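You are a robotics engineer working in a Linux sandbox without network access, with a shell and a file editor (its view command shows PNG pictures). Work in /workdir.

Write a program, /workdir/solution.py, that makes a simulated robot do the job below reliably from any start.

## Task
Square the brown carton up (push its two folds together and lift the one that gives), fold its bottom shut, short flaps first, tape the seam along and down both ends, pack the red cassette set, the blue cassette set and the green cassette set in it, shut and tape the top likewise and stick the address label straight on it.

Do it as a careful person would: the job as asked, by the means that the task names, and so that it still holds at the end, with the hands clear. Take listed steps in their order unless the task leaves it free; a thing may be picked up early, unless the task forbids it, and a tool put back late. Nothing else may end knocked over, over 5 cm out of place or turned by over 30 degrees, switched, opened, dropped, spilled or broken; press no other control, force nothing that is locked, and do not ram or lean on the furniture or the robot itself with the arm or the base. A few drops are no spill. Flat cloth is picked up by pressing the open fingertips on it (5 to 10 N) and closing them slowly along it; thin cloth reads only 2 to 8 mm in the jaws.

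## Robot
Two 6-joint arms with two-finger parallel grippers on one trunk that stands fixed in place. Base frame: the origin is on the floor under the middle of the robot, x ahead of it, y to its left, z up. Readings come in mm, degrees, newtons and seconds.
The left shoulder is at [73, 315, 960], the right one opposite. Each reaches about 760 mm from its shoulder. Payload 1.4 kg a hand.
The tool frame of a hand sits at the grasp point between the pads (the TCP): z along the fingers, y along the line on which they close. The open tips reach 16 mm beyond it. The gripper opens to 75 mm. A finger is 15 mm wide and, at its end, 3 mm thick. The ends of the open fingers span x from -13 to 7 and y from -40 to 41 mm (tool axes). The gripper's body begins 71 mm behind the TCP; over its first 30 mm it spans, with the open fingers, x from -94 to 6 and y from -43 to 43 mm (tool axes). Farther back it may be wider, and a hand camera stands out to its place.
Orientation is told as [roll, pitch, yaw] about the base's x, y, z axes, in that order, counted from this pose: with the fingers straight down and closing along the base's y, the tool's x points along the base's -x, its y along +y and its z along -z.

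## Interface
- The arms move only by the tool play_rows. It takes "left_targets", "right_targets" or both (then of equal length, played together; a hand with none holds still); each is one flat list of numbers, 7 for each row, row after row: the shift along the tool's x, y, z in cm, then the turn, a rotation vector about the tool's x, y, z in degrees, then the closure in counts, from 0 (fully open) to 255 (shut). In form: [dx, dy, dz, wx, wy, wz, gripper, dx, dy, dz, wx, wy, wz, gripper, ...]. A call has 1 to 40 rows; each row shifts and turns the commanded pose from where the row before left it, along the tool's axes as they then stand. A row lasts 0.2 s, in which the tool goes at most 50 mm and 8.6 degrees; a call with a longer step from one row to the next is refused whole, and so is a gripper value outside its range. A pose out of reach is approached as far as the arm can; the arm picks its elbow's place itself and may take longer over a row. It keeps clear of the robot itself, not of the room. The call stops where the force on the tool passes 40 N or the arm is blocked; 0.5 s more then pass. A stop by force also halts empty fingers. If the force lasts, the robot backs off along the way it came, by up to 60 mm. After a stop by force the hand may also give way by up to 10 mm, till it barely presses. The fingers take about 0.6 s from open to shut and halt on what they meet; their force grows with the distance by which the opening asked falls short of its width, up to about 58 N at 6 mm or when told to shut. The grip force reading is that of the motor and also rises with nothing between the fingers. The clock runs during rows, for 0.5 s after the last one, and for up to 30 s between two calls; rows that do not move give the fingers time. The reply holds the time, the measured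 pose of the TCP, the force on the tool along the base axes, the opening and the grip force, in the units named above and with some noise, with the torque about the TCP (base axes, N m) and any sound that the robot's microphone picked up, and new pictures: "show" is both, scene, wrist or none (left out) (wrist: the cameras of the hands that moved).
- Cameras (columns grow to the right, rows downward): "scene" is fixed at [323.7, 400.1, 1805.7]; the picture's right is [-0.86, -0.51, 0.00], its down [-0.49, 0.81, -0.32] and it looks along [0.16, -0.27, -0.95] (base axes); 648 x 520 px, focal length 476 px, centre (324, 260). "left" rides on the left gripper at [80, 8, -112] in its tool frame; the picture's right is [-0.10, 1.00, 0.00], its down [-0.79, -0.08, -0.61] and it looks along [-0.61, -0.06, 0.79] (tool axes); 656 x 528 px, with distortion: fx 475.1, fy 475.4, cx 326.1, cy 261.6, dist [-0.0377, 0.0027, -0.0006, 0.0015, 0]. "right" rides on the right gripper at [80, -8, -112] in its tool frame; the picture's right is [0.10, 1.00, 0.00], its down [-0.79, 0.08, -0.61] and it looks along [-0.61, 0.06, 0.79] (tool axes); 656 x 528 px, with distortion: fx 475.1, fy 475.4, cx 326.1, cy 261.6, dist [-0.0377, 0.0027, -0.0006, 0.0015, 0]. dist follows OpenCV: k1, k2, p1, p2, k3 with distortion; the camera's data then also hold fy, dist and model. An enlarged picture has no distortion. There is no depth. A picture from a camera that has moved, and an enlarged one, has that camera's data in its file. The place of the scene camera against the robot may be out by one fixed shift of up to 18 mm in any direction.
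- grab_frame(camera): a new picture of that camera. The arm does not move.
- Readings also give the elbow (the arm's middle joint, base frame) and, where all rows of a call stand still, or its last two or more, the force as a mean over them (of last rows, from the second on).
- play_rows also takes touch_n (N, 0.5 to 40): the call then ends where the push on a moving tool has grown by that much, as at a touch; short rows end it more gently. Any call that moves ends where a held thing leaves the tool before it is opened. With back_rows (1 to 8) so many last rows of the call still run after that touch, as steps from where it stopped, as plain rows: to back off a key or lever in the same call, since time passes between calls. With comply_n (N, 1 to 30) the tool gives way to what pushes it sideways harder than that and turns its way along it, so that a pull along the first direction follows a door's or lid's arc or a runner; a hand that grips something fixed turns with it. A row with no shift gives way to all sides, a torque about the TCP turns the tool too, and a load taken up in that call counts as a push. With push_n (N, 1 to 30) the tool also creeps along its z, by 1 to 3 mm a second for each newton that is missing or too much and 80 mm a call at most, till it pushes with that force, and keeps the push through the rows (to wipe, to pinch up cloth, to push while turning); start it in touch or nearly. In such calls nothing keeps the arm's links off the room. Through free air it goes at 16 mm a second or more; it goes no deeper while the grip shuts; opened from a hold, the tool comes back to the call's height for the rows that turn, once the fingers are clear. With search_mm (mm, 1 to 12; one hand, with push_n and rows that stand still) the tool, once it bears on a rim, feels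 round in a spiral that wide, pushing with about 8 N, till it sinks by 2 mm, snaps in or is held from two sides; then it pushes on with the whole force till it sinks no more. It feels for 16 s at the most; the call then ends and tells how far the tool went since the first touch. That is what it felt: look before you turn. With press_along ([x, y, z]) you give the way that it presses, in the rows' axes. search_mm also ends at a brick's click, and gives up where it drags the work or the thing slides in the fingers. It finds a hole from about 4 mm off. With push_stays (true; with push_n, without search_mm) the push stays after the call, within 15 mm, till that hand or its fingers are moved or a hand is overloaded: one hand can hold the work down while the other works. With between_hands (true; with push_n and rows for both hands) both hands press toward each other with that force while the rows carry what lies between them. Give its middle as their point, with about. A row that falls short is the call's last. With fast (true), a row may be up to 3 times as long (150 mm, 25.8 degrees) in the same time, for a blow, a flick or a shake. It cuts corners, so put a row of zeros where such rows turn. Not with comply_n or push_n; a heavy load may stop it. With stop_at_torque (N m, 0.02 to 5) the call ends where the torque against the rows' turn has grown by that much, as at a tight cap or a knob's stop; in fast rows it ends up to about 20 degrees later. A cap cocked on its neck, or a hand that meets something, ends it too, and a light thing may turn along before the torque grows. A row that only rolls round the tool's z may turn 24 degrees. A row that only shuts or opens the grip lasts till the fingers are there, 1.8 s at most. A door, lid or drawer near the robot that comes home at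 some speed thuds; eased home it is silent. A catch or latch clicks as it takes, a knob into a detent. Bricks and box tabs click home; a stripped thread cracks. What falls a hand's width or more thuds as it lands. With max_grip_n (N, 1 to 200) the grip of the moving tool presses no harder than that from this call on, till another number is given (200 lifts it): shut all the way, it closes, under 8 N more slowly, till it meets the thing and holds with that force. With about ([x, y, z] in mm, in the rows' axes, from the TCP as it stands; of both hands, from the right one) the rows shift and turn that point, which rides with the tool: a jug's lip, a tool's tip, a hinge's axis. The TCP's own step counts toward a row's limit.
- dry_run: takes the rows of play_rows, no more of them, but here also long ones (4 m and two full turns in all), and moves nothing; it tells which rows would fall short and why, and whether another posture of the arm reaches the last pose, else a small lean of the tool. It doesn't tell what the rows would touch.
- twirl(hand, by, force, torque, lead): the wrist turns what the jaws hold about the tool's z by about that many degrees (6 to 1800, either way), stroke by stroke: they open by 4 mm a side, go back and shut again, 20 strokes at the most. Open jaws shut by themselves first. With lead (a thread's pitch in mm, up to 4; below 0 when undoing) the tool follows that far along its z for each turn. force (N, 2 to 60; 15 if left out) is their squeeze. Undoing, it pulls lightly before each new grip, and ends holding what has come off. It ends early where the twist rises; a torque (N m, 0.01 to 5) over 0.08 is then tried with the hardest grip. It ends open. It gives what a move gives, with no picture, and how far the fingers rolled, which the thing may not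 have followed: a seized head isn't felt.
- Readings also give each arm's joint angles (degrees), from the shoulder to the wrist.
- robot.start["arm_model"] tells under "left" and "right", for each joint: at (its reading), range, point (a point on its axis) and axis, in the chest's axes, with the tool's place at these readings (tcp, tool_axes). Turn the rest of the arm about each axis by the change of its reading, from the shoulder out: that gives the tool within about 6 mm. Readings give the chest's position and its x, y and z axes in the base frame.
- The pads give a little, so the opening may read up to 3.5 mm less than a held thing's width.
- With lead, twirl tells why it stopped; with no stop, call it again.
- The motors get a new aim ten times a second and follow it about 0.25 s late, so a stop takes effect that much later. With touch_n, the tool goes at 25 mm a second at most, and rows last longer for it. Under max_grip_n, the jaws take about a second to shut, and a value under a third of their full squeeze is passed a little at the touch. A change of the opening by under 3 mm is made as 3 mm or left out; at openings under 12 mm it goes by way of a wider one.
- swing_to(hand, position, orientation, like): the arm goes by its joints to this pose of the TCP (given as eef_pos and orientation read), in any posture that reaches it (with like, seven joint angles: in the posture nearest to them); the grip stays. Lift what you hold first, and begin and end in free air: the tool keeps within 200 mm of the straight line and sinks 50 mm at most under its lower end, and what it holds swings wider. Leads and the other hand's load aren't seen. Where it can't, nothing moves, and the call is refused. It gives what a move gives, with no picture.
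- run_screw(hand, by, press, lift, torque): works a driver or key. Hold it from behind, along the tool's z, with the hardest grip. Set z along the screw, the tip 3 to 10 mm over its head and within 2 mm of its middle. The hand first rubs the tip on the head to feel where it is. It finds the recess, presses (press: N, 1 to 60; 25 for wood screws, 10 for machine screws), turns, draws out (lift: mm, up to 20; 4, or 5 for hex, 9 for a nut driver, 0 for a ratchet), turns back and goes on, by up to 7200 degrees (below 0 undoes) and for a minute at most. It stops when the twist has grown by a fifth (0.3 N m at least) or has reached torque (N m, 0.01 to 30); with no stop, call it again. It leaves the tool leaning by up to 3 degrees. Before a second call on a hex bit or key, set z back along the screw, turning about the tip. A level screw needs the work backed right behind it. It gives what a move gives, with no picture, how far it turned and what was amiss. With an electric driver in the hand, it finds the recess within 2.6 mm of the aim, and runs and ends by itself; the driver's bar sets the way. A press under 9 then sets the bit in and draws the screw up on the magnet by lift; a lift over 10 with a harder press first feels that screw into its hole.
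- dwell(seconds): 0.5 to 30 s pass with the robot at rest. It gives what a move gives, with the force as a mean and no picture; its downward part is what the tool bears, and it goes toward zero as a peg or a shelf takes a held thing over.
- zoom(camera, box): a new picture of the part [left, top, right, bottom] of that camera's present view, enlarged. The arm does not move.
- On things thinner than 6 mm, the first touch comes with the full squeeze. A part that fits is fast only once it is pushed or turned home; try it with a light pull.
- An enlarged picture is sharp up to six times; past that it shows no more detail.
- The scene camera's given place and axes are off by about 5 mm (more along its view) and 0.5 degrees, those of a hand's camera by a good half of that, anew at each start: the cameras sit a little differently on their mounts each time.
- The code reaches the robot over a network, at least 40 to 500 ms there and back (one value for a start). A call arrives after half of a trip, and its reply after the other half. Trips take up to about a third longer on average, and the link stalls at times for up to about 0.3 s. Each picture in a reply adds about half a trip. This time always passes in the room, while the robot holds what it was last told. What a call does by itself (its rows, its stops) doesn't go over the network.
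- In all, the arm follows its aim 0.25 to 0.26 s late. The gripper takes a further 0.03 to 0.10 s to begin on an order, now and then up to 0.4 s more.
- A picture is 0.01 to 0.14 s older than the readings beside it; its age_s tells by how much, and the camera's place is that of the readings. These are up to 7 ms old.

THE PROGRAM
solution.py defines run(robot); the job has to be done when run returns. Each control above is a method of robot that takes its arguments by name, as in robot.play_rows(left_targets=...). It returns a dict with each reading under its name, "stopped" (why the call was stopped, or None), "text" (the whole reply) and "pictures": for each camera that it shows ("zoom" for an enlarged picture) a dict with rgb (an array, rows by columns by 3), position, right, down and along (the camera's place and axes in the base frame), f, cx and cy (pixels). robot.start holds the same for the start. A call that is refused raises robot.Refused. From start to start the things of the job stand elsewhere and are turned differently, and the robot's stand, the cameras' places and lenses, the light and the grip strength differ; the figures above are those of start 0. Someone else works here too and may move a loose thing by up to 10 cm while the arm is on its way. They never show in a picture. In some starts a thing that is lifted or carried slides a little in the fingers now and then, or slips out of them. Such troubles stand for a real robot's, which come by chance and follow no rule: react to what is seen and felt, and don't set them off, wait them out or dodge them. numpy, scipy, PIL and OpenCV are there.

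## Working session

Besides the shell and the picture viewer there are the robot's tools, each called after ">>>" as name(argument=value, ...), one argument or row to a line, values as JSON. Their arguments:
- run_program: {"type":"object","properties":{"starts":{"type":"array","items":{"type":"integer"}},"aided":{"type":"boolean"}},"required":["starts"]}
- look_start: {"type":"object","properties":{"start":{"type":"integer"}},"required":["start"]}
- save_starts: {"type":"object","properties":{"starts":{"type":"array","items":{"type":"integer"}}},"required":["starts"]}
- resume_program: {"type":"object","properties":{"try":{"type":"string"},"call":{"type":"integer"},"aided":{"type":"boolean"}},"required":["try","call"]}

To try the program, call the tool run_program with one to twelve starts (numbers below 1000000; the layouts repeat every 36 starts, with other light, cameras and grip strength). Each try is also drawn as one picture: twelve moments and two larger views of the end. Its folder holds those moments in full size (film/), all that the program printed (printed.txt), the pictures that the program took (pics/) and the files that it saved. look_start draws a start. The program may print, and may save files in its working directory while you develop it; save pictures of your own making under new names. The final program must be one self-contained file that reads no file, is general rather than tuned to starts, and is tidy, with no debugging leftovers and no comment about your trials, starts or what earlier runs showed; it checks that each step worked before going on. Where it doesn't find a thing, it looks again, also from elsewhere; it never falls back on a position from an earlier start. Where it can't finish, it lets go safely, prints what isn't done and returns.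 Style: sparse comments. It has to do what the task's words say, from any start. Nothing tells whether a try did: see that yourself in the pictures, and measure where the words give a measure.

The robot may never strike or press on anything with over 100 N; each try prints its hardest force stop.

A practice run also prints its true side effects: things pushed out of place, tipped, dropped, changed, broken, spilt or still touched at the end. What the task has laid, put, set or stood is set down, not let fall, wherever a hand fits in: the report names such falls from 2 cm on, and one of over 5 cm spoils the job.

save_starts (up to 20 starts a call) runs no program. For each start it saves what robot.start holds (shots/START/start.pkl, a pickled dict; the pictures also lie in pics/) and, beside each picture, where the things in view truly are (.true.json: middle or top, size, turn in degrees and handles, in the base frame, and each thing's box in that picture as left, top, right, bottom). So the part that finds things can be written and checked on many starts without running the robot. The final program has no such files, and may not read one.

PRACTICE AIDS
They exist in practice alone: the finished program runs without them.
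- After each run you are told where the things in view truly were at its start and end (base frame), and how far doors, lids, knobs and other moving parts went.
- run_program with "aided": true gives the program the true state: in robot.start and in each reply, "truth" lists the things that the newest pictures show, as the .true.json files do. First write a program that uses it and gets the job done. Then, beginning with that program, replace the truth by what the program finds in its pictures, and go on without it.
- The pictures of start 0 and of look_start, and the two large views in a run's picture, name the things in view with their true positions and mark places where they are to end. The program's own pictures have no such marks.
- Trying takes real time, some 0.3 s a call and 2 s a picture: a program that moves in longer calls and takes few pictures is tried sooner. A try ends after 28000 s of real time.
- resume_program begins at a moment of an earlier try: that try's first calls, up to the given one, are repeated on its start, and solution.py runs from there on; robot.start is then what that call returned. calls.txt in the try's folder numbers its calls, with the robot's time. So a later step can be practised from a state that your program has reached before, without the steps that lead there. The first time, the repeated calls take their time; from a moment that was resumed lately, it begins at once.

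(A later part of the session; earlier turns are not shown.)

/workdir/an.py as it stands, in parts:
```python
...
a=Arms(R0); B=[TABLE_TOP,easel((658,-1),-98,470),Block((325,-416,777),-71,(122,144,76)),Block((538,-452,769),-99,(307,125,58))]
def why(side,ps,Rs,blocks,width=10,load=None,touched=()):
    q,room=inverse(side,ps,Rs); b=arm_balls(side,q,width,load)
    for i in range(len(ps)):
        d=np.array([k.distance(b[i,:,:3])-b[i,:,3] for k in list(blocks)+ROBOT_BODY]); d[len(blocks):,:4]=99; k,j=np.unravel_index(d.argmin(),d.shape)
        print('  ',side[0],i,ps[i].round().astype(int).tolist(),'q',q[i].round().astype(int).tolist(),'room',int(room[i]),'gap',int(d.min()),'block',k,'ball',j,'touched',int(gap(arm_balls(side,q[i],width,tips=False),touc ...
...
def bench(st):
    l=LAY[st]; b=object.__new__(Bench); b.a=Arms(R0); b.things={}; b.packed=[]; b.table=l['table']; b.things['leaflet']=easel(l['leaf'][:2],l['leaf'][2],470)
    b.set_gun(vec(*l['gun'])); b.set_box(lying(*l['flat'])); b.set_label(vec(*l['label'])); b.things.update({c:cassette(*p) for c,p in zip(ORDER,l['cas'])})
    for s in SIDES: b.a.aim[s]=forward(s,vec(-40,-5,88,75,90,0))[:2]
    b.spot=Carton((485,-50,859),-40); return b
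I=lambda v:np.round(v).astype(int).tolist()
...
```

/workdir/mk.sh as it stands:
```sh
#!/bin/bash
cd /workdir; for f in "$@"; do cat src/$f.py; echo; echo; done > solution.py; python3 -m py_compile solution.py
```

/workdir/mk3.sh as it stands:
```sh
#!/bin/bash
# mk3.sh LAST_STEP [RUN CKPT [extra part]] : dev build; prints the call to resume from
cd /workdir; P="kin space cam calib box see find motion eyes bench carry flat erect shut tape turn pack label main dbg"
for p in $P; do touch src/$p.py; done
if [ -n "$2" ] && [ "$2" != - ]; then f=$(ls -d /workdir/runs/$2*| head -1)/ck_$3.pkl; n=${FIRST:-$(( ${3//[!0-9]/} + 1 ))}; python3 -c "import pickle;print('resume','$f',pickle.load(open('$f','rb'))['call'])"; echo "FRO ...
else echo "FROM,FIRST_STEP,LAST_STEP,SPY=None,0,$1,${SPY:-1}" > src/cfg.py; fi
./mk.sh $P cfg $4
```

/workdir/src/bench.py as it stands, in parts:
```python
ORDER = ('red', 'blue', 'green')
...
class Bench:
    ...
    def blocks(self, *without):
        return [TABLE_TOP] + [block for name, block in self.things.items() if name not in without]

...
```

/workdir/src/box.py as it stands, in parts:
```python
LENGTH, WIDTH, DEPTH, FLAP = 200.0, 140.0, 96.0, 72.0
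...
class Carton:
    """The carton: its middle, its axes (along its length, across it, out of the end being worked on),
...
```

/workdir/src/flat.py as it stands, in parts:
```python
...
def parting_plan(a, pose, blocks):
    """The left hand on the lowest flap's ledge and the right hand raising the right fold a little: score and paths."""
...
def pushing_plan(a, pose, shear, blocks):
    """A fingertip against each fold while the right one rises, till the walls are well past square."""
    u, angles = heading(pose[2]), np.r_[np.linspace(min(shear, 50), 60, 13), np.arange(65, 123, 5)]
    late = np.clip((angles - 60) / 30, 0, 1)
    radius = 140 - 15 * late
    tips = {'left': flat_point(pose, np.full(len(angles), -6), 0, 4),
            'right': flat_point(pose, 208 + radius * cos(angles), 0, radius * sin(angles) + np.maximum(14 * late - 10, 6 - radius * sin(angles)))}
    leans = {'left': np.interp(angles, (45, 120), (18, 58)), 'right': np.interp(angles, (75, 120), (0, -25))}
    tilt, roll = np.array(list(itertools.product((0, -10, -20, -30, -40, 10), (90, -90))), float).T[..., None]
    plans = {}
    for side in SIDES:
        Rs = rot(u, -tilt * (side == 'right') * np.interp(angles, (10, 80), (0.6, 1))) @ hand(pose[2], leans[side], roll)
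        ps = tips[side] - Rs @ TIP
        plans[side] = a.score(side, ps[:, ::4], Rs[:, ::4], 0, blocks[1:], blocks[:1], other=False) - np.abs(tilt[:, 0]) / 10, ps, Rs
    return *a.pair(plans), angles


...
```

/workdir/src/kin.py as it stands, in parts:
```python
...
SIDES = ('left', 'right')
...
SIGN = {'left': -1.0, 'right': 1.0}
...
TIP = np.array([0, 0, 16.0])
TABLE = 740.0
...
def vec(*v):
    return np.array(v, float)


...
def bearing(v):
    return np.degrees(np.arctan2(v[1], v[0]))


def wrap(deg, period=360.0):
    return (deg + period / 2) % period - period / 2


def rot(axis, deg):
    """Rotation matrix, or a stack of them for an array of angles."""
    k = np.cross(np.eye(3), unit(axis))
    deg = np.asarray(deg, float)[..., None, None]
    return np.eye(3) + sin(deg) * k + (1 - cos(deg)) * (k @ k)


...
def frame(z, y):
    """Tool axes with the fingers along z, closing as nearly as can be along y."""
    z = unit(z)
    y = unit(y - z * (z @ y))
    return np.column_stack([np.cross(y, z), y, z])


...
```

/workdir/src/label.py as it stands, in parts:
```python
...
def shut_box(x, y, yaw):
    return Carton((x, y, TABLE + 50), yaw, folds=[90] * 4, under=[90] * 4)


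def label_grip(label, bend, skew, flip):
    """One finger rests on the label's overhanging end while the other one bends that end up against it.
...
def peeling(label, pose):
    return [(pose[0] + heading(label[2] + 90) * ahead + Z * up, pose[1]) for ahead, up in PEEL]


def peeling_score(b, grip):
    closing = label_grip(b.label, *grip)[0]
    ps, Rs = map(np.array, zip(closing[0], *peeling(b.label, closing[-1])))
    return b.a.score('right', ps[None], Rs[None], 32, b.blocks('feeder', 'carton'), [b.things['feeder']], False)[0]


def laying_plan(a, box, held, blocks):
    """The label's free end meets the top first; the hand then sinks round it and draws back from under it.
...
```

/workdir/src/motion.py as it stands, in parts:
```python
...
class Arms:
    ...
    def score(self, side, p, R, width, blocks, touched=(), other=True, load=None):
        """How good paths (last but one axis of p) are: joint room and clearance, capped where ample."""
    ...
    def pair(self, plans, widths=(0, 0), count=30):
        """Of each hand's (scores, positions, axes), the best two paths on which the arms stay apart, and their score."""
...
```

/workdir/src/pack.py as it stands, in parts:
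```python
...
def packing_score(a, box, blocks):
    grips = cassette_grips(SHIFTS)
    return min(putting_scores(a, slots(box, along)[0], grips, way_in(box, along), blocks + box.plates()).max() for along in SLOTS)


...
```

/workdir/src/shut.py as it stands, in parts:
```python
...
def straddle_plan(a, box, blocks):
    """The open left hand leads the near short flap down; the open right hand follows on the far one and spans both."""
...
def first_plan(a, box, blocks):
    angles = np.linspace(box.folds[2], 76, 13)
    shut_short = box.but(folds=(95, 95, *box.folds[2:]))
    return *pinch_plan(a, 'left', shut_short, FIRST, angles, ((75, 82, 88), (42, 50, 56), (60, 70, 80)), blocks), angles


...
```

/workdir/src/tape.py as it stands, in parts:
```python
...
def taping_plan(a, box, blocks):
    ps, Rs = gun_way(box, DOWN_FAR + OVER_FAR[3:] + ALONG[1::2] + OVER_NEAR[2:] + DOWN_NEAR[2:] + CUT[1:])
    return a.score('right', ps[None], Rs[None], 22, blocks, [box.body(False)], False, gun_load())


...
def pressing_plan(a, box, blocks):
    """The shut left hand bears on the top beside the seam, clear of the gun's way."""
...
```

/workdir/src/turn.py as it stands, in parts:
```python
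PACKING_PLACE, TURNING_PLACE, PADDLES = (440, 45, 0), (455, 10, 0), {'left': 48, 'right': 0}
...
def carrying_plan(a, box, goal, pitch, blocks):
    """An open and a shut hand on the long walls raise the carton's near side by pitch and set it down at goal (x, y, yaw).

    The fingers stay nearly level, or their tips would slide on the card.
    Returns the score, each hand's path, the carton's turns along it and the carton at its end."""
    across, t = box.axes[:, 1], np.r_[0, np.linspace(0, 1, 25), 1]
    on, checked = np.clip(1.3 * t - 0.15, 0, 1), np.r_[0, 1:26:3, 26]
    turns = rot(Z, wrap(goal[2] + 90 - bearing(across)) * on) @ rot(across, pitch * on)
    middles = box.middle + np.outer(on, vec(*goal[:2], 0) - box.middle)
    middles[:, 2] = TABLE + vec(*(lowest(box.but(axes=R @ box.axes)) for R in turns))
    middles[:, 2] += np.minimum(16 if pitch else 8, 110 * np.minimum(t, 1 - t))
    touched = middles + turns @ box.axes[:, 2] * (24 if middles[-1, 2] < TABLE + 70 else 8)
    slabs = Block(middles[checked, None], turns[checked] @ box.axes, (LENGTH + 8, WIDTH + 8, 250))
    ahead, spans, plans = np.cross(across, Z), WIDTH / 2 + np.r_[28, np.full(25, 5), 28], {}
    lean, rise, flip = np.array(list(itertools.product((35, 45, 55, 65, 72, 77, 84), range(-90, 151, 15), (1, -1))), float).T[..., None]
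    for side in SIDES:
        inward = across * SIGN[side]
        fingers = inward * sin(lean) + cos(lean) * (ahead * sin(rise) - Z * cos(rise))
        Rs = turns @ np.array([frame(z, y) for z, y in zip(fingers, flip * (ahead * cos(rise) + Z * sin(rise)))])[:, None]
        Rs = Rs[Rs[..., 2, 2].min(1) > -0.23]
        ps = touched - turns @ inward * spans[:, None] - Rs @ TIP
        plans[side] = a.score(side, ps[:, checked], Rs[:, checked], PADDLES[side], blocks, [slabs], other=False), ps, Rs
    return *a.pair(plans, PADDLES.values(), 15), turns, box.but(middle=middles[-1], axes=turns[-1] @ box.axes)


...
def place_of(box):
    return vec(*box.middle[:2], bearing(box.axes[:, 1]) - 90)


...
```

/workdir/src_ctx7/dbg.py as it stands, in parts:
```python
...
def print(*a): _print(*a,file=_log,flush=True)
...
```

```bash
cd /workdir; python3 - <<'E'
s=open('src/flat.py').read()
s=s.replace("""rot(u, -tilt * (side == 'right') * np.interp(angles, (10, 80), (0.6, 1)))""","""rot(u, -tilt * np.interp(angles, (10, 100), (0.6, 1)))""")
open('src/flat.py','w').write(s)
E
./mk3.sh 12 - ; cat > /tmp/m2.py <<'E'
import sys; sys.path.insert(0,'/workdir')
from an import *
b=bench(int(sys.argv[1])); a=b.a; fixed=b.blocks('carton',*ORDER)
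for yaw in (-75,-90,-105,-120):
    print('yaw',yaw)
    for x in (420,450,480,510,540):
        print(x,' '.join('%3d/%3d'%(max(-9,parting_plan(a,vec(x,y,yaw),fixed)[0]),max(-9,pushing_plan(a,vec(x,y,yaw),12,fixed)[0])) for y in range(10,291,40)))
E
OMP_NUM_THREADS=1 python3 /tmp/m2.py 0
```

```text
yaw -75
420  -9/ -9  -9/  9  -9/ 14  -8/ 13   0/ 12   0/ 12   0/ 11   0/  0
450  -9/ -9  -6/  9  -9/ 13  -9/ 12   9/ 12   9/ 11  10/  7   9/ -7
480  -9/ -6  -9/  4  -9/  8  -9/ 12   0/ 11   9/ 11  10/ -1  10/ -9
510  -9/ -5  -8/ -8  -5/ -1  -3/ 11  -3/ 11   2/  1  10/ -9   9/ -9
540  -2/ -4  -9/ -7  -9/ -7  -9/  7  -8/  0   1/ -9   9/ -9   9/ -9
yaw -90
420  -9/ -9  -9/  5  -9/ 14  -9/ 14  -9/ 13  -9/ 12  -2/ 11  -5/  1
450  -9/ -2  -3/  5  -4/ 14   3/ 13   9/ 12   7/ 12   5/  9   0/ -6
480  -9/ -9  -4/  4  -9/ 13   3/ 13   9/ 12  10/ 11   9/  1   7/ -9
510  -9/ -5  -4/  3  -9/ 12   3/ 12   6/ 11  10/  7  10/ -7  10/ -9
540  -9/ -2  -5/  3  -9/ 10   3/ 11   3/  9   9/ -2  10/ -9  10/ -9
yaw -105
420  -9/  8  -9/ 12  -9/ 14  -9/ 13   0/ 11  -4/  3  -7/ -5  -8/ -9
450   5/ -9   5/ 10   5/ 12   5/ 12   3/  3   1/  0  -1/ -9  -1/ -9
480  -5/ -9   4/  9   8/  8   8/  3   9/  3   7/ -9   5/ -9   5/ -9
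510  -8/ -9  -6/  3   4/  3   4/ -1  10/ -9  10/ -9   9/ -9   9/ -9
540  -8/ -5  -1/ -1   3/ -8   4/ -4  10/ -9  10/ -9  10/ -9  10/ -9
yaw -120
420  -4/  3  -4/  3  -4/  3  -9/ -8  -9/ -9  -9/ -9  -9/ -9  -9/ -9
450  -3/  0  -1/ -6  -9/ -9  -9/ -9  -9/ -9  -9/ -9  -9/ -9  -9/ -9
480   3/ -4   3/ -9   3/ -9   8/ -9   8/ -9   7/ -9  -1/ -9  -9/ -9
510   9/ -9   9/ -9   9/ -9  10/ -9  10/ -9   8/ -9   0/ -9  -9/ -9
540   0/ -9   9/ -9   9/ -9   9/ -9  10/ -9   8/ -9   0/ -9  -7/ -9
```

```bash
cd /workdir; cat > /tmp/m3.py <<'E'
import sys; sys.path.insert(0,'/workdir')
from an import *
import time
b=bench(int(sys.argv[1])); a=b.a; blocks=b.blocks('carton',*ORDER)
box=Carton((485,-50,TABLE+50),-40,under=[90]*4)
for f in (taping_plan,straddle_plan,pressing_plan,first_plan,lambda a,box,bl:carrying_plan(a,box,place_of(box),0,bl),lambda a,box,bl:[packing_score(a,box,bl)]):
    t=time.time(); s=f(a,box,blocks)[0]; print(f.__name__,s,'%.3f'%(time.time()-t))
for h,u in ((50,90),(119,0)):
  for yaw in (-50,-40,-30,-20,-10):
    print('h',h,'yaw',yaw)
    for x in (430,470,510,550):
        row=[]
        for y in range(-100,141,40):
            box=Carton((x,y,TABLE+h),yaw,under=[u]*4)
            row.append(''.join(chr(48+int(np.clip(s,0,9))) if s>=0 else '-' for s in (taping_plan(a,box,blocks)[0],straddle_plan(a,box,blocks)[0],pressing_plan(a,box,blocks)[0],first_plan(a,box,blocks)[0],carrying_plan(a,box,place_of(box),0,blocks)[0])))
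        print(x,'  '.join(row))
E
time OMP_NUM_THREADS=1 python3 /tmp/m3.py 6
```

```text
taping_plan -16.124999999999915 0.004
straddle_plan 8.721803665135944 0.052
pressing_plan 9.532088886237956 0.372
first_plan -0.46921876692994147 0.023
<lambda> -0.0035908274608402735 0.283
<lambda> -44.092117751296826 0.023
h 50 yaw -50
430 -89--  -86--  -81--  -8---  -8---  -8---  -1--5
470 -861-  -87--  -8---  -8---  98---  82--3  -----
510 -864-  -8-0-  -8---  -8---  90--2  4----  -----
550 -8-5-  -8-4-  -6-1-  0----  9----  -----  -----
h 50 yaw -40
430 -89--  -89--  -89--  -83--  -8---  -8---  -1--9
470 -893-  -89--  -89--  987--  98---  92--0  9---9
510 -895-  -892-  -89--  986--  90---  9---0  9---9
550 -8958  -895-  -451-  9-2--  9----  9---2  5---2
h 50 yaw -30
430 -09--  -09--  -09--  -09--  -09--  -0---  -0--9
470 -890-  -89--  -89--  389--  389--  31---  3---2
510 -895-  -895-  -892-  989--  9-9--  9-6--  7---5
550 -7959  -5954  0195-  8-91-  3-9--  --6--  ----8
h 50 yaw -20
430 --9--  --9--  --9--  --9--  --9--  --9--  --1--
470 -89--  -89--  -89--  -89--  -89--  --9--  --6-0
510 -8926  -895-  9695-  9194-  4-9--  --9--  --8-5
550 --947  --957  --95-  --95-  --91-  --9--  --9-5
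h 50 yaw -10
430 --9--  --9--  --9--  --9--  --9--  --9--  --9--
470 -591-  -590-  -59--  -59--  --9--  --9--  --9--
510 -09-4  --946  --95-  --95-  --95-  --91-  --9-3
550 --903  --953  --953  --952  --95-  --942  --9-9
h 119 yaw -50
430 98959  98659  98-19  58--9  38--9  -4--9  ----1
470 98959  98359  98-49  98-09  64--9  ----6  -----
510 98259  98-59  98-59  91-59  2--12  ---0-  -----
550 98-54  93-54  9--52  9--53  ---52  ---5-  ---5-
h 119 yaw -40
430 18959  -8959  -8959  -80-9  -8--9  -4--9  ----9
470 98959  98959  98859  98129  93--9  9---9  ----9
510 98959  98959  98959  90159  9--29  9--09  ----9
550 95859  91959  9-759  6-059  2--59  ---49  ---22
h 119 yaw -30
430 -8959  -8959  -8959  -8959  -8409  -3--9  ----9
470 98959  98959  98959  98959  92629  9---9  5---9
510 98959  98959  94959  8-959  3-759  --019  ----9
550 --959  --959  --959  --959  --959  --159  ---39
h 119 yaw -20
430 88959  58959  -8959  -8959  -8959  -2929  ----9
470 98959  98959  98959  84959  4-959  --949  --1-9
510 --959  --959  --959  --959  --959  --959  --529
550 --959  --959  --959  --959  --959  --959  --859
h 119 yaw -10
430 08959  48959  98959  48959  -1959  --959  --959
470 -3959  -1959  --959  --959  --959  --959  --959
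510 --959  --959  --959  --959  --959  --959  --959
550 --959  --959  --959  --959  --959  --959  --959
real	2m28.910s
user	2m12.905s
sys	0m15.546s
```

```bash
cd /workdir; cat > /tmp/m4.py <<'E'
import sys; sys.path.insert(0,'/workdir')
from an import *
b=bench(int(sys.argv[1])); a=b.a; blocks=b.blocks('carton',*ORDER)
C=lambda s:chr(48+int(np.clip(s,0,9))) if s>=0 else '-'
print('turn1 turn2 pack; y=-20..220')
for yaw in (-30,-15,0,15,30):
    print('yaw',yaw)
    for x in (410,450,490,530):
        row=[]
        for y in range(-20,221,40):
            box=Carton((x,y,TABLE+119),rot(Z,yaw)*(-1,1,-1),under=[90]*4)
            p1=carrying_plan(a,box,place_of(box),90,blocks); p2=carrying_plan(a,p1[3],place_of(box),90,blocks)
            row.append(C(p1[0])+C(p2[0])+C(packing_score(a,p2[3],blocks)+2))
        print(x,'  '.join(row))
E
(OMP_NUM_THREADS=1 python3 /tmp/m4.py 6 > /tmp/o6 &  OMP_NUM_THREADS=1 python3 /tmp/m4.py 33 > /tmp/o33; wait); paste /tmp/o6 /tmp/o33 | expand -t 44
```

```text
turn1 turn2 pack; y=-20..220                turn1 turn2 pack; y=-20..220
yaw -30                                     yaw -30
410 --0  --5  --5  --5  --5  --5  --5       410 --0  --5  --5  --5  --5  --5  --5
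450 ---  ---  ---  --5  --5  --5  --5       450 ---  ---  ---  --5  --5  --5  --5
490 ---  ---  ---  ---  --2  --5  --5       490 ---  ---  ---  ---  --2  --5  --5
530 ---  ---  ---  ---  ---  --0  --2       530 ---  ---  ---  ---  ---  --0  --2
yaw -15                                     yaw -15
410 --3  --5  --5  --5  --5  --5  --5       410 --3  --5  --5  --5  --5  --5  --5
450 ---  --2  --5  --5  --5  --5  --5       450 ---  --2  --5  --5  --5  --5  --5
490 ---  ---  ---  --1  --1  --4  --5       490 ---  ---  ---  --1  --1  --4  --5
530 ---  ---  ---  ---  ---  ---  ---       530 ---  ---  ---  ---  ---  ---  ---
yaw 0                                       yaw 0
410 0-5  --5  --5  --5  --5  --5  --5       410 635  365  235  2-5  --5  --5  --5
450 --2  --5  --5  --5  --5  --5  --5       450 3-2  3-5  3-5  1-5  --5  --5  --5
490 --1  --1  --2  --2  --5  --5  --5       490 --1  --1  --2  --2  --5  --5  --5
530 3--  3--  1--  --1  --0  --0  ---       530 ---  ---  ---  --1  --0  --0  ---
yaw 15                                      yaw 15
410 --5  --5  --5  --5  --5  4-5  1-5       410 --5  --5  --5  835  735  4-5  1-5
450 --3  --5  --5  --5  --5  4-5  1-5       450 --3  --5  --5  7-5  905  4-5  1-5
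490 --2  --2  --3  --5  4-5  4-5  --5       490 --2  --2  --3  4-5  9-5  4-5  --5
530 ---  ---  ---  --2  --2  0-2  --2       530 ---  ---  ---  --2  4-2  6-2  --2
yaw 30                                      yaw 30
410 --5  --5  --5  --5  --5  --5  5-5       410 --5  --5  --5  --5  --5  --5  5-5
450 --5  --5  --5  --5  --5  --5  --5       450 --5  --5  --5  --5  --5  --5  --5
490 --2  --3  --5  --5  --5  --5  --5       490 --2  --3  --5  --5  --5  --5  --5
530 ---  --2  --2  --2  --4  --5  --5       530 ---  --2  --2  --2  --4  --5  --5
```

```bash
cd /workdir; cat > /tmp/m5.py <<'E'
import sys; sys.path.insert(0,'/workdir')
from an import *
b=bench(int(sys.argv[1])); a=b.a; blocks=b.blocks('carton',*ORDER)
for x,y,yaw in [(450,140,15),(450,180,20),(450,20,0)]:
    box=Carton((x,y,TABLE+119),rot(Z,yaw)*(-1,1,-1),under=[90]*4)
    p1=carrying_plan(a,box,place_of(box),90,blocks); p2=carrying_plan(a,p1[3],place_of(box),90,blocks)
    print(x,y,yaw,p1[0],p2[0])
    for s in SIDES:
        ps,Rs=p2[1][s]; print(s,Rs[0][:,2].round(2),Rs[-1][:,2].round(2),Rs[-1][:,0].round(2)); why(s,ps[[0,1,13,25,26]],Rs[[0,1,13,25,26]],blocks,PADDLES[s])
E
OMP_NUM_THREADS=1 python3 /tmp/m5.py 6
```

```text
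450 140 15 -0.49722746420133035 -0.345098911378102
left [ 0.4 -0.9 -0.1] [ 0.1 -1.  -0.2] [-0.5  0.1 -0.8]
   l 0 [394, 243, 845] q [-18, 34, 157, -63, 11, -97] room 8 gap 31 block 4 ball 8 touched 1000
   l 1 [400, 220, 845] q [-12, 39, 158, -81, 16, -85] room 6 gap 22 block 4 ball 8 touched 1000
   l 2 [409, 223, 884] q [-13, 17, 134, 5, 14, -80] room 11 gap 67 block 0 ball 32 touched 1000
   l 3 [428, 228, 816] q [-13, 51, 97, 55, 12, -82] room 10 gap 4 block 0 ball 32 touched 1000
   l 4 [422, 250, 816] q [-17, 54, 92, 69, 14, -95] room 11 gap 4 block 0 ball 32 touched 1000
right [-0.   1.  -0.1] [-0.3  0.9 -0.2] [-0.2 -0.3 -0.9]
   r 0 [453, 23, 844] q [24, 55, 120, -76, 21, -83] room 11 gap 14 block 3 ball 27 touched 1000
   r 1 [447, 45, 844] q [27, 55, 119, -77, 25, -82] room 11 gap 14 block 3 ball 8 touched 1000
   r 2 [455, 48, 884] q [26, 40, 106, -22, 20, -62] room 18 gap 37 block 3 ball 32 touched 1000
   r 3 [474, 53, 817] q [24, 66, 63, 27, 14, -50] room 11 gap 0 block 0 ball 32 touched 1000
   r 4 [480, 31, 817] q [22, 68, 58, 40, 13, -60] room 10 gap 0 block 0 ball 32 touched 1000
450 180 20 4.331739710219864 -0.14549117233710263
left [ 0.5 -0.8 -0.1] [ 0.2 -0.9 -0.2] [-0.5  0.  -0.8]
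   l 0 [386, 277, 845] q [-25, 30, 158, -51, 9, -107] room 7 gap 28 block 4 ball 8 touched 1000
   l 1 [394, 256, 845] q [-19, 37, 160, -78, 14, -89] room 10 gap 12 block 4 ball 8 touched 1000
   l 2 [402, 259, 884] q [-19, 16, 135, 12, 13, -87] room 11 gap 67 block 0 ball 32 touched 1000
   l 3 [421, 266, 816] q [-20, 51, 98, 59, 13, -88] room 10 gap 4 block 0 ball 32 touched 1000
   l 4 [413, 287, 816] q [-23, 54, 94, 72, 15, -100] room 12 gap 4 block 0 ball 32 touched 1000
right [-0.1  1.   0.1] [-0.2  0.9 -0.2] [-0.5  0.   0.8]
   r 0 [463, 64, 841] q [24, 80, 74, -88, 16, 84] room 0 gap -46 block 3 ball 8 touched 1000
   r 1 [456, 86, 841] q [26, 80, 74, -85, 19, 81] room 3 gap -35 block 3 ball 8 touched 1000
   r 2 [462, 88, 882] q [26, 67, 81, -47, 19, 96] room 16 gap 33 block 3 ball 8 touched 1000
   r 3 [479, 94, 816] q [26, 79, 63, -9, 17, 109] room 9 gap -8 block 0 ball 12 touched 1000
   r 4 [487, 73, 816] q [24, 79, 61, -2, 15, 102] room 12 gap -8 block 0 ball 12 touched 1000
450 20 0 -0.5047055914561298 -0.14689930617930713
left [ 0.2 -1.  -0.1] [-0.1 -1.  -0.2] [-0.5  0.2 -0.8]
   l 0 [423, 134, 845] q [3, 40, 146, -70, 15, -85] room 13 gap 54 block 0 ball 32 touched 1000
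   l 1 [423, 111, 845] q [7, 41, 145, -77, 20, -79] room 11 gap 54 block 0 ball 32 touched 1000
   l 2 [432, 111, 884] q [6, 25, 124, -5, 16, -68] room 13 gap 67 block 0 ball 32 touched 1000
   l 3 [452, 111, 816] q [5, 57, 83, 49, 11, -68] room 9 gap 4 block 0 ball 32 touched 1000
   l 4 [452, 134, 816] q [2, 61, 77, 66, 12, -82] room 10 gap 4 block 0 ball 32 touched 1000
right [ 0.1  1.  -0.2] [-0.2  1.  -0.1] [-0.8 -0.2 -0.5]
   r 0 [424, -94, 846] q [10, 32, 136, -42, 19, -64] room 17 gap -13 block 3 ball 32 touched 1000
   r 1 [424, -71, 846] q [13, 33, 136, -49, 23, -59] room 20 gap -22 block 3 ball 32 touched 1000
   r 2 [434, -71, 884] q [11, 34, 108, 7, 15, -43] room 12 gap -8 block 3 ball 32 touched 1000
   r 3 [453, -71, 815] q [10, 71, 62, 63, 7, -45] room 4 gap -33 block 3 ball 32 touched 1000
   r 4 [453, -94, 815] q [7, 78, 50, 88, 8, -65] room 0 gap -16 block 3 ball 30 touched 1000
```

```bash
cd /workdir; python3 - <<'E'
s=open('src/turn.py').read()
old=s[s.index("    ahead, spans, plans ="):s.index("    return *a.pair(plans, PADDLES")]
new='''    ahead, spans, plans = np.cross(across, Z), WIDTH / 2 + np.r_[28, np.full(25, 5), 28], {}
    for side in SIDES:
        inward, pivot = across * SIGN[side], not PADDLES[side]
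        grid = itertools.product((45, 55, 65, 72, 77, 84), range(-90, 271, 45 if pivot else 15), range(0, 360, 30 if pivot else 180))
        lean, rise, roll = np.array(list(grid), float).T
        Rs = (yaws if pivot else turns) @ (rot(across, -rise) @ rot(ahead * SIGN[side], SGN * lean) @ frame(-Z, ahead) @ rot(Z, roll))[:, None]
        Rs = Rs[(Rs[..., 2, 2].min(1) > -0.23) & (Rs[:, -1, 2, 2] < 0.05)]
        ps = touched - turns @ inward * spans[:, None] - Rs @ TIP
        plans[side] = a.score(side, ps[:, checked], Rs[:, checked], PADDLES[side], blocks, [slabs], other=False), ps, Rs
'''.replace('SGN * ','')
s=s.replace(old,new).replace("""    turns = rot(Z, wrap(goal[2] + 90 - bearing(across)) * on) @ rot(across, pitch * on)
""","""    yaws = rot(Z, wrap(goal[2] + 90 - bearing(across)) * on)
    turns = yaws @ rot(across, pitch * on)
""")
open('src/turn.py','w').write(s)
E
./mk3.sh 12 -; python3 - <<'E'
import sys; sys.path.insert(0,'/workdir')
from an import *
across=Y; ahead=np.cross(across,Z)
for side in SIDES:
  for rise in (0,90):
    R=rot(across,-rise)@rot(ahead*SIGN[side],60)@frame(-Z,ahead); print(side,rise,R[:,2].round(2),R[:,1].round(2))
E
(OMP_NUM_THREADS=1 python3 /tmp/m4.py 6 > /tmp/o6 &  OMP_NUM_THREADS=1 python3 /tmp/m4.py 33 > /tmp/o33; wait); paste /tmp/o6 /tmp/o33 | expand -t 44
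```

```text
left 0 [ 0.  -0.9 -0.5] [1. 0. 0.]
left 90 [ 0.5 -0.9 -0. ] [0. 0. 1.]
right 0 [ 0.   0.9 -0.5] [1. 0. 0.]
right 90 [ 0.5  0.9 -0. ] [0. 0. 1.]
turn1 turn2 pack; y=-20..220                turn1 turn2 pack; y=-20..220
yaw -30                                     yaw -30
410 --0  --5  --5  --5  --5  --5  --5       410 --0  --5  --5  --5  --5  --5  --5
450 ---  ---  ---  --5  --5  --5  --5       450 ---  ---  ---  --5  --5  --5  --5
490 ---  ---  ---  ---  --2  --5  --5       490 ---  ---  ---  ---  --2  --5  --5
530 ---  ---  ---  ---  ---  --0  --2       530 ---  ---  ---  ---  ---  --0  --2
yaw -15                                     yaw -15
410 2-3  --5  --5  --5  --5  --5  --5       410 2-3  --5  --5  --5  --5  --5  --5
450 1--  --2  --5  --5  --5  --5  --5       450 1--  --2  --5  --5  --5  --5  --5
490 ---  ---  ---  --1  --1  --4  --5       490 ---  ---  ---  --1  --1  --4  --5
530 ---  ---  ---  ---  ---  ---  ---       530 ---  ---  ---  ---  ---  ---  ---
yaw 0                                       yaw 0
410 7-5  4-5  4-5  2-5  --5  --5  --5       410 735  955  535  2-5  --5  --5  --5
450 7-2  5-5  6-5  1-5  --5  --5  --5       450 962  935  605  1-5  --5  --5  --5
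490 9-1  9-1  6-2  --2  --5  --5  --5       490 931  931  6-2  --2  --5  --5  --5
530 90-  9--  5--  --1  --0  --0  ---       530 93-  9--  5--  --1  --0  --0  ---
yaw 15                                      yaw 15
410 6-5  6-5  4-5  855  735  4-5  1-5       410 9-5  655  445  865  735  4-5  1-5
450 9-3  7-5  4-5  755  935  4-5  1-5       450 933  745  745  775  935  4-5  1-5
490 9-2  9-2  7-3  8-5  935  4-5  --5       490 9-2  9-2  773  875  935  4-5  --5
530 11-  5--  9--  902  932  6-2  --2       530 4--  6--  94-  972  932  6-2  --2
yaw 30                                      yaw 30
410 --5  --5  --5  315  415  835  8-5       410 --5  --5  --5  315  415  835  8-5
450 1-5  1-5  --5  --5  405  755  995       450 2-5  1-5  415  735  445  755  995
490 0-2  --3  0-5  0-5  4-5  745  975       490 4-2  6-3  9-5  845  545  745  975
530 3--  4-2  1-2  4-2  9-4  725  965       530 2--  4-2  9-2  9-2  914  775  975
```

```bash
cd /workdir; cat > /tmp/m6.py <<'E'
import sys; sys.path.insert(0,'/workdir')
from an import *
C=lambda s:chr(48+int(np.clip(s,0,9))) if s>=0 else '-'
skews=(0,-15,15,-30,30,-45,45)
for st in range(36):
    b=bench(st); print(st,I(b.label),' '.join(''.join(C(peeling_score(b,(bend,sk,fl))) for sk in skews) for bend in (60,75) for fl in (1,-1)))
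b=bench(0); blocks=b.blocks('carton',*ORDER)
for fl in (1,-1):
  for sk in (0,-30,30):
    held=label_grip(b.label,60,sk,fl)[1]
    print('flip',fl,'skew',sk,'yaw -50..40:',' | '.join(''.join(C(laying_plan(b.a,shut_box(x,y,yaw),held,blocks)[0]) for yaw in range(-50,41,10)) for x,y in ((485,-50),(510,-20),(510,-100),(470,20))))
E
OMP_NUM_THREADS=1 python3 /tmp/m6.py
```

```text
0 [453, -281, -90] 99999-6 9999963 99999-7 9999976
1 [447, -555, -78] 99-9-9- ------- 79-9-9- -------
2 [293, -288, -76] ----6-6 ------- 519-9-7 --0----
3 [350, -321, -75] 9892936 53-6-6- 9999991 99-9-7-
4 [365, -417, -102] 9999976 9999-6- 9999997 9999-7-
5 [363, -202, -102] --5-3-6 99997-1 --7-9-7 99959-9
6 [385, -151, -111] ------- 999-9-8 ------- 969-9-9
7 [426, -393, -112] 99909-6 9999969 99939-7 9999969
8 [345, -299, -114] --0-0-- 997913- 3-9-9-6 99999-9
9 [344, -259, -86] 579-9-6 895986- 99929-7 999997-
10 [448, -284, -90] 99999-6 9999963 99999-7 9999975
11 [391, -285, -88] 99999-6 999996- 99999-7 999997-
12 [290, -374, -99] ------- -----6- -0-3--- 15-9-7-
13 [294, -429, -72] 8-9-4-- ------- 929---- -------
14 [460, -263, -101] 929-9-6 9999959 949-9-7 99969-9
15 [355, -230, -90] 717-9-6 9989669 969-9-7 9999959
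16 [385, -329, -61] 999992- ---2-4- 999919- -0-9-7-
17 [455, -230, -90] 999-9-6 9999969 99919-7 99999-9
18 [422, -420, -75] 999979- ---7-6- 9999-9- -0-7-7-
19 [370, -348, -95] 99999-6 999916- 99999-7 999957-
20 [389, -288, -98] 999-9-6 9999969 999-9-7 9999979
21 [378, -369, -91] 9999996 9979-6- 9999996 9999-7-
22 [355, -330, -90] 97999-6 7999-6- 9999907 999907-
23 [398, -306, -90] 99999-6 999996- 99999-7 999997-
24 [361, -273, -92] 799-9-6 998996- 999-9-7 9999974
25 [381, -296, -113] 1-7-7-6 9999725 4-9-9-7 99999-9
26 [337, -248, -87] 477-9-6 994956- 999-9-7 9999971
27 [273, -213, -106] ------- ------- ------- ---4---
28 [295, -320, -90] ------2 ------- 33436-7 3436-7-
29 [295, -292, -102] ------- ---6-6- -0----- 693916-
30 [278, -269, -93] ------- ------- ------- -----0-
31 [280, -269, -112] ------- ---5-1- ------- 07-9---
32 [305, -280, -90] ----1-1 ---1-1- 999-9-7 999997-
33 [252, -204, -83] ------- ------- ------- -------
34 [359, -277, -63] 9993925 23-4--- 999999- 69-9-7-
35 [328, -306, -94] 339-9-6 592966- 99929-7 999997-
flip 1 skew 0 yaw -50..40: ------8888 | ------8888 | -----78888 | ------2888
flip 1 skew -30 yaw -50..40: 4------488 | -------488 | -------888 | 8-------88
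flip 1 skew 30 yaw -50..40: ----477777 | ----377777 | ---0777777 | -----67777
flip -1 skew 0 yaw -50..40: -588888888 | --88888888 | -888888888 | --48888888
flip -1 skew -30 yaw -50..40: ----277777 | -----57777 | ----677777 | -----27777
flip -1 skew 30 yaw -50..40: 8888888887 | 8888888888 | 888888888- | 8888888888
```

```bash
cd /workdir; cat > /tmp/m7.py <<'E'
import sys; sys.path.insert(0,'/workdir')
from an import *
for st in (27,30,33):
    b=bench(st)
    for grip in ((75,0,-1),(75,-30,-1),(75,30,-1),(75,0,1)):
        closing=label_grip(b.label,*grip)[0]; ps,Rs=map(np.array,zip(closing[0],*peeling(b.label,closing[-1])))
        print(st,grip,round(peeling_score(b,grip),1)); why('right',ps[[0,3]],Rs[[0,3]],b.blocks('feeder','carton'),32,touched=[b.things['feeder']])
E
OMP_NUM_THREADS=1 python3 /tmp/m7.py
```

```text
27 (75, 0, -1) -8.3
   r 0 [215, -196, 828] q [51, -4, 148, 31, 103, -23] room 27 gap -11 block 6 ball 23 touched 35
   r 1 [234, -202, 877] q [46, -10, 139, 44, 103, -29] room 35 gap 31 block 6 ball 39 touched 74
27 (75, -30, -1) 4.1
   r 0 [217, -189, 828] q [56, 28, 122, 56, 111, -9] room 31 gap 5 block 6 ball 23 touched 16
   r 1 [237, -194, 877] q [52, 22, 117, 66, 113, -13] room 22 gap 37 block 6 ball 39 touched 54
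27 (75, 30, -1) -19.8
   r 0 [213, -204, 828] q [33, -38, 170, 17, 81, -42] room 5 gap -26 block 6 ball 32 touched 32
   r 1 [233, -210, 877] q [26, -40, 158, 31, 77, -48] room 17 gap 22 block 6 ball 39 touched 71
27 (75, 0, 1) -22.9
   r 0 [215, -196, 828] q [36, -27, 163, 35, 101, 141] room -22 gap -22 block 6 ball 52 touched 35
   r 1 [234, -202, 877] q [29, -30, 152, 48, 100, 134] room -16 gap 19 block 6 ball 51 touched 74
30 (75, 0, -1) -8.5
   r 0 [217, -266, 828] q [34, -22, 161, 30, 99, -53] room 14 gap -11 block 6 ball 23 touched 35
   r 1 [238, -267, 877] q [30, -25, 150, 43, 98, -58] room 25 gap 32 block 6 ball 39 touched 74
30 (75, -30, -1) -3.7
   r 0 [218, -258, 828] q [51, 14, 143, 42, 118, -27] room 32 gap -4 block 6 ball 23 touched 16
   r 1 [239, -259, 877] q [47, 6, 136, 54, 119, -32] room 34 gap 26 block 6 ball 17 touched 54
30 (75, 30, -1) -8.4
   r 0 [218, -274, 828] q [-8, -32, 165, 36, 59, -96] room 9 gap -11 block 6 ball 23 touched 32
   r 1 [238, -275, 877] q [-8, -32, 153, 47, 59, -95] room 21 gap 29 block 6 ball 39 touched 71
30 (75, 0, 1) -10.4
   r 0 [217, -266, 828] q [-4, -34, 166, 33, 90, 89] room 8 gap -13 block 6 ball 12 touched 35
   r 1 [238, -267, 877] q [-4, -34, 154, 45, 90, 89] room 21 gap 29 block 6 ball 51 touched 74
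33 (75, 0, -1) -20.4
   r 0 [192, -211, 828] q [57, -18, 159, 30, 101, -41] room 16 gap -27 block 6 ball 41 touched 35
   r 1 [212, -209, 877] q [51, -22, 148, 44, 100, -47] room 26 gap 10 block 6 ball 38 touched 74
33 (75, -30, -1) -28.9
   r 0 [191, -203, 828] q [68, 18, 138, 46, 115, -20] room 37 gap -38 block 6 ball 20 touched 16
   r 1 [212, -201, 877] q [64, 10, 132, 58, 117, -25] room 30 gap -14 block 6 ball 14 touched 54
33 (75, 30, -1) -15.8
   r 0 [193, -219, 828] q [18, -42, 169, 33, 63, -78] room 6 gap -21 block 6 ball 23 touched 32
   r 1 [214, -217, 877] q [16, -40, 156, 44, 62, -80] room 18 gap 14 block 6 ball 39 touched 71
33 (75, 0, 1) -15.4
   r 0 [192, -211, 828] q [23, -38, 167, 37, 94, 105] room 7 gap -20 block 6 ball 49 touched 35
   r 1 [212, -209, 877] q [20, -37, 155, 48, 93, 103] room 15 gap 14 block 6 ball 46 touched 74
```

View /workdir/shots/33/pics/000_scene.png

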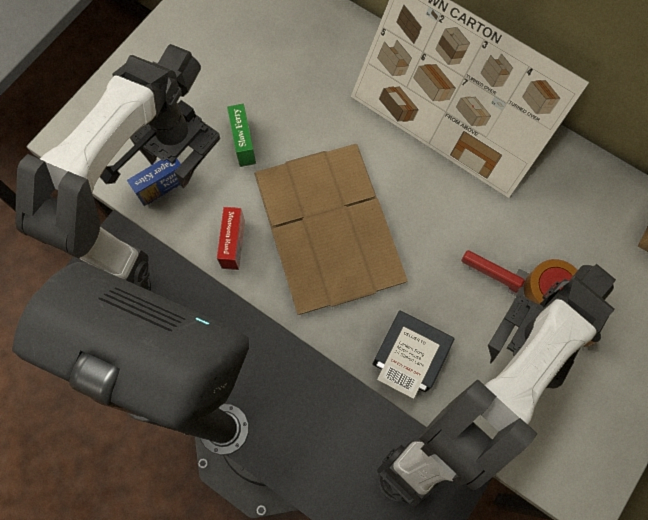

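```bash
cd /workdir; ls runs/076_start4 | head -30; grep -h "moved?" runs/076_start*/log.txt | awk '{print $0}' | sort -t']' -k2 -n | head -5; grep -c "" runs/076_start*/printed.txt; cat ends.sh; grep -n -B3 -A6 "STOP" runs/076_start3/log.txt | cut -c1-220 | head -40
```

```text
calls.txt
ck_0.pkl
ck_1.pkl
ck_10.pkl
ck_11.pkl
ck_12.pkl
ck_2.pkl
ck_3.pkl
ck_4.pkl
ck_5.pkl
ck_6.pkl
ck_7.pkl
ck_8.pkl
ck_9.pkl
film
film.png
log.txt
pics
printed.txt
solution.py
views.pkl
moved? [ 0.19  0.38 -0.71  0.03] 71.2 1600
moved? [ 1.8  0.6 -3.3  1.1] 72.8 1470
moved? [ 0.8  0.1 -2.7 -0.1] 78.4 1620
moved? [-0.2  0.2 -2.2 -0.4] 79.2 2210
moved? [-0.  -1.8 -0.4 -0.6] 80.4 1580
runs/076_start0/printed.txt:0
runs/076_start1/printed.txt:0
runs/076_start10/printed.txt:0
runs/076_start11/printed.txt:0
runs/076_start2/printed.txt:0
runs/076_start3/printed.txt:0
runs/076_start4/printed.txt:0
runs/076_start5/printed.txt:0
runs/076_start6/printed.txt:0
runs/076_start7/printed.txt:0
runs/076_start8/printed.txt:0
runs/076_start9/printed.txt:0
#!/bin/bash
# ends.sh RUN [N] : last step and trouble of each start of a run
cd /workdir; for d in $(ls -d runs/$1* | sort -V); do echo "${d#*start}: $(grep '^>>' $d/log.txt | tail -1 | cut -c4-) | $(grep -A30 'Traceback\|File "sol' $d/log.txt | grep -o 'in [a-z_<>]*$' | cut -c4- | tr '\n' ' ')| $(grep -E '(Trouble|Error|Blocked|Slipped|Refused)[^ ]*:' $d/log.txt | tail -1 | sed 's/<run_path>.//') | stops $(grep -c '^STOP' $d/log.txt)"; done | cut -c1-230
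21-bring [445.5 143.2 -91.2] [445.5 143.2 -91.2] 3 ()
22-part 5.2 [ 0.37  0.6  -0.71] [ 0.72 -0.02 -0.69]
23-moved? [-0.   1.3  0.4 -0.2] 97.6 2090
24:STOP 340.9 stopped in row 2 (left hand): the force on the tool passed its limit at 41 N (the readings are from after the stop); the commanded pose is now the measured one
25-ledge 6.3 5.3 2.6 [  -1.1 -105.8    8.9]
26-under 8.2 [337.6 -16.3   9.1] [  -1.1 -106.8    7.7]
27-  #200 lifted W 22.8  ([461.5  81.5 771. ]) ((-92.0 0)) (l (-15 2 -14) (0 0 8) 74.5) (r (-3 8 5) (1 -4 -2) 0.0)
28-  seen [454.9  75.3 753. ] -92.3 7.7 [0. 0. 0. 0.] | W 6.8  ([461.5  76.5 752. ]) ((-92.0 0))
29-bring [457.8 144.6 -92.3] [457.8 144.6 -92.3] 3 ()
30-push 8.5 ([-0.01 -0.31 -0.95] [ 0.34 -0.01 -0.94])
```

```bash
cd /workdir; awk '$0 ~ / 3(2[5-9]|3[0-9]|4[0-4])\.[0-9]/' runs/076_start3/calls.txt | cut -c1-170 | head -24; head -3 runs/076_start3/calls.txt | cut -c1-200; head -20 runs/076_start3/log.txt | cut -c1-200
```

```text
172 325.4 s play_rows
173 326.7 s play_rows
174 327.9 s play_rows
175 329.2 s play_rows
176 330.4 s play_rows
177 331.7 s play_rows
178 332.9 s play_rows
179 334.3 s play_rows
180 335.6 s play_rows
181 336.8 s play_rows
182 338.0 s play_rows
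183 339.3 s play_rows
184 340.9 s play_rows
185 342.1 s play_rows
186 343.2 s play_rows
187 344.4 s play_rows
1 0.2 s grab_frame
2 2.8 s play_rows
3 6.3 s play_rows
>> 0 find the things
== checkpoint 0 call 94 t 162.7 cpu 34.5
>> 1 find room to work
spot 8 [485. -50. 859.] -40.0
== checkpoint 1 call 94 t 162.7 cpu 34.9
>> 2 make room
  seen [413.2  10.1 746.3] -81.4 2.1 [0. 0. 0. 0.] | W 2.0  ([420.   11.  746.5]) ((-81.0 0))
bring [402.7  79.3 -81.4] [450. 150. -90.] 9 (green blue red)
pick green 0 [ 0.  0. 26.] [-0.24  0.   -0.97] 9.3 15.0
put [-0.2  1.  -1.9] 34.5
pick blue 0 [ 0.  0. 26.] [ 0.  0. -1.] 15.0 15.0
put [-0.3 -1.3 -1.5] 35.0
pick red 0 [ 0.  0. 26.] [ 0.  0. -1.] 15.0 15.0
put [ 0.3 -1.3 -1.3] 35.9
slide 13.8 [402.7  79.3 -81.4] [450. 150. -90.]
moved? [-0.11 -0.17  0.2   0.  ] 96.8 1570
  seen [444.   73.3 747.8] -91.2 3.3 [0. 0. 0. 0.] | W 2.0  ([451.   75.  746.5]) ((-91.0 0))
bring [445.5 143.2 -91.2] [445.5 143.2 -91.2] 3 ()
== checkpoint 2 call 163 t 309.2 cpu 47.8
>> 3 open the carton
```

```bash
cd /workdir; for d in $(ls -d runs/076* | sort -V); do echo "${d#*start}: $(grep -E '^(pick|put|STOP|gun \[|label \[)' $d/log.txt | sed -E 's/^pick (.).*/P\1/; s/^put.*/put/; s/^STOP ([0-9]+).*(left the tool|force|blocked).*/STOP-\2/' | tr '\n' ' ' | cut -c1-330)"; done
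```

```text
0: Pb put Pr put 
1: Pg put Pb 
2: Pb put Pr put 
3: Pg put Pb put Pr put STOP-force 
4: Pg put Pb put Pr put gun [ 563.4 -431.6  -95.7] [ 574.4 -433.6  -94.4] Pr put Pb Pb Pb put Pg put gun [ 574.4 -433.6  -94.4] [ 571.  -432.9  -93.8] STOP-left the tool gun [ 574.  -435.4  -89.6] [ 582.5 -435.7  -86.1] label [ 364.6 -416.8 -102.5] [ 362.6 -414.3 -102.5] (((369.0 -415.0 815.0) -102.0)) 
5: Pg put Pb put Pr put gun [ 563.9 -360.8  -95.5] [ 563.7 -359.2  -94.8] 
6: Pg STOP-left the tool Pg Pg Pg put Pb put 
7: Pb put 
8: Pg put Pb put 
9: Pb put Pg Pg Pg put Pr put 
10: Pg put Pr put Pb put 
11: Pr put Pb put 
```

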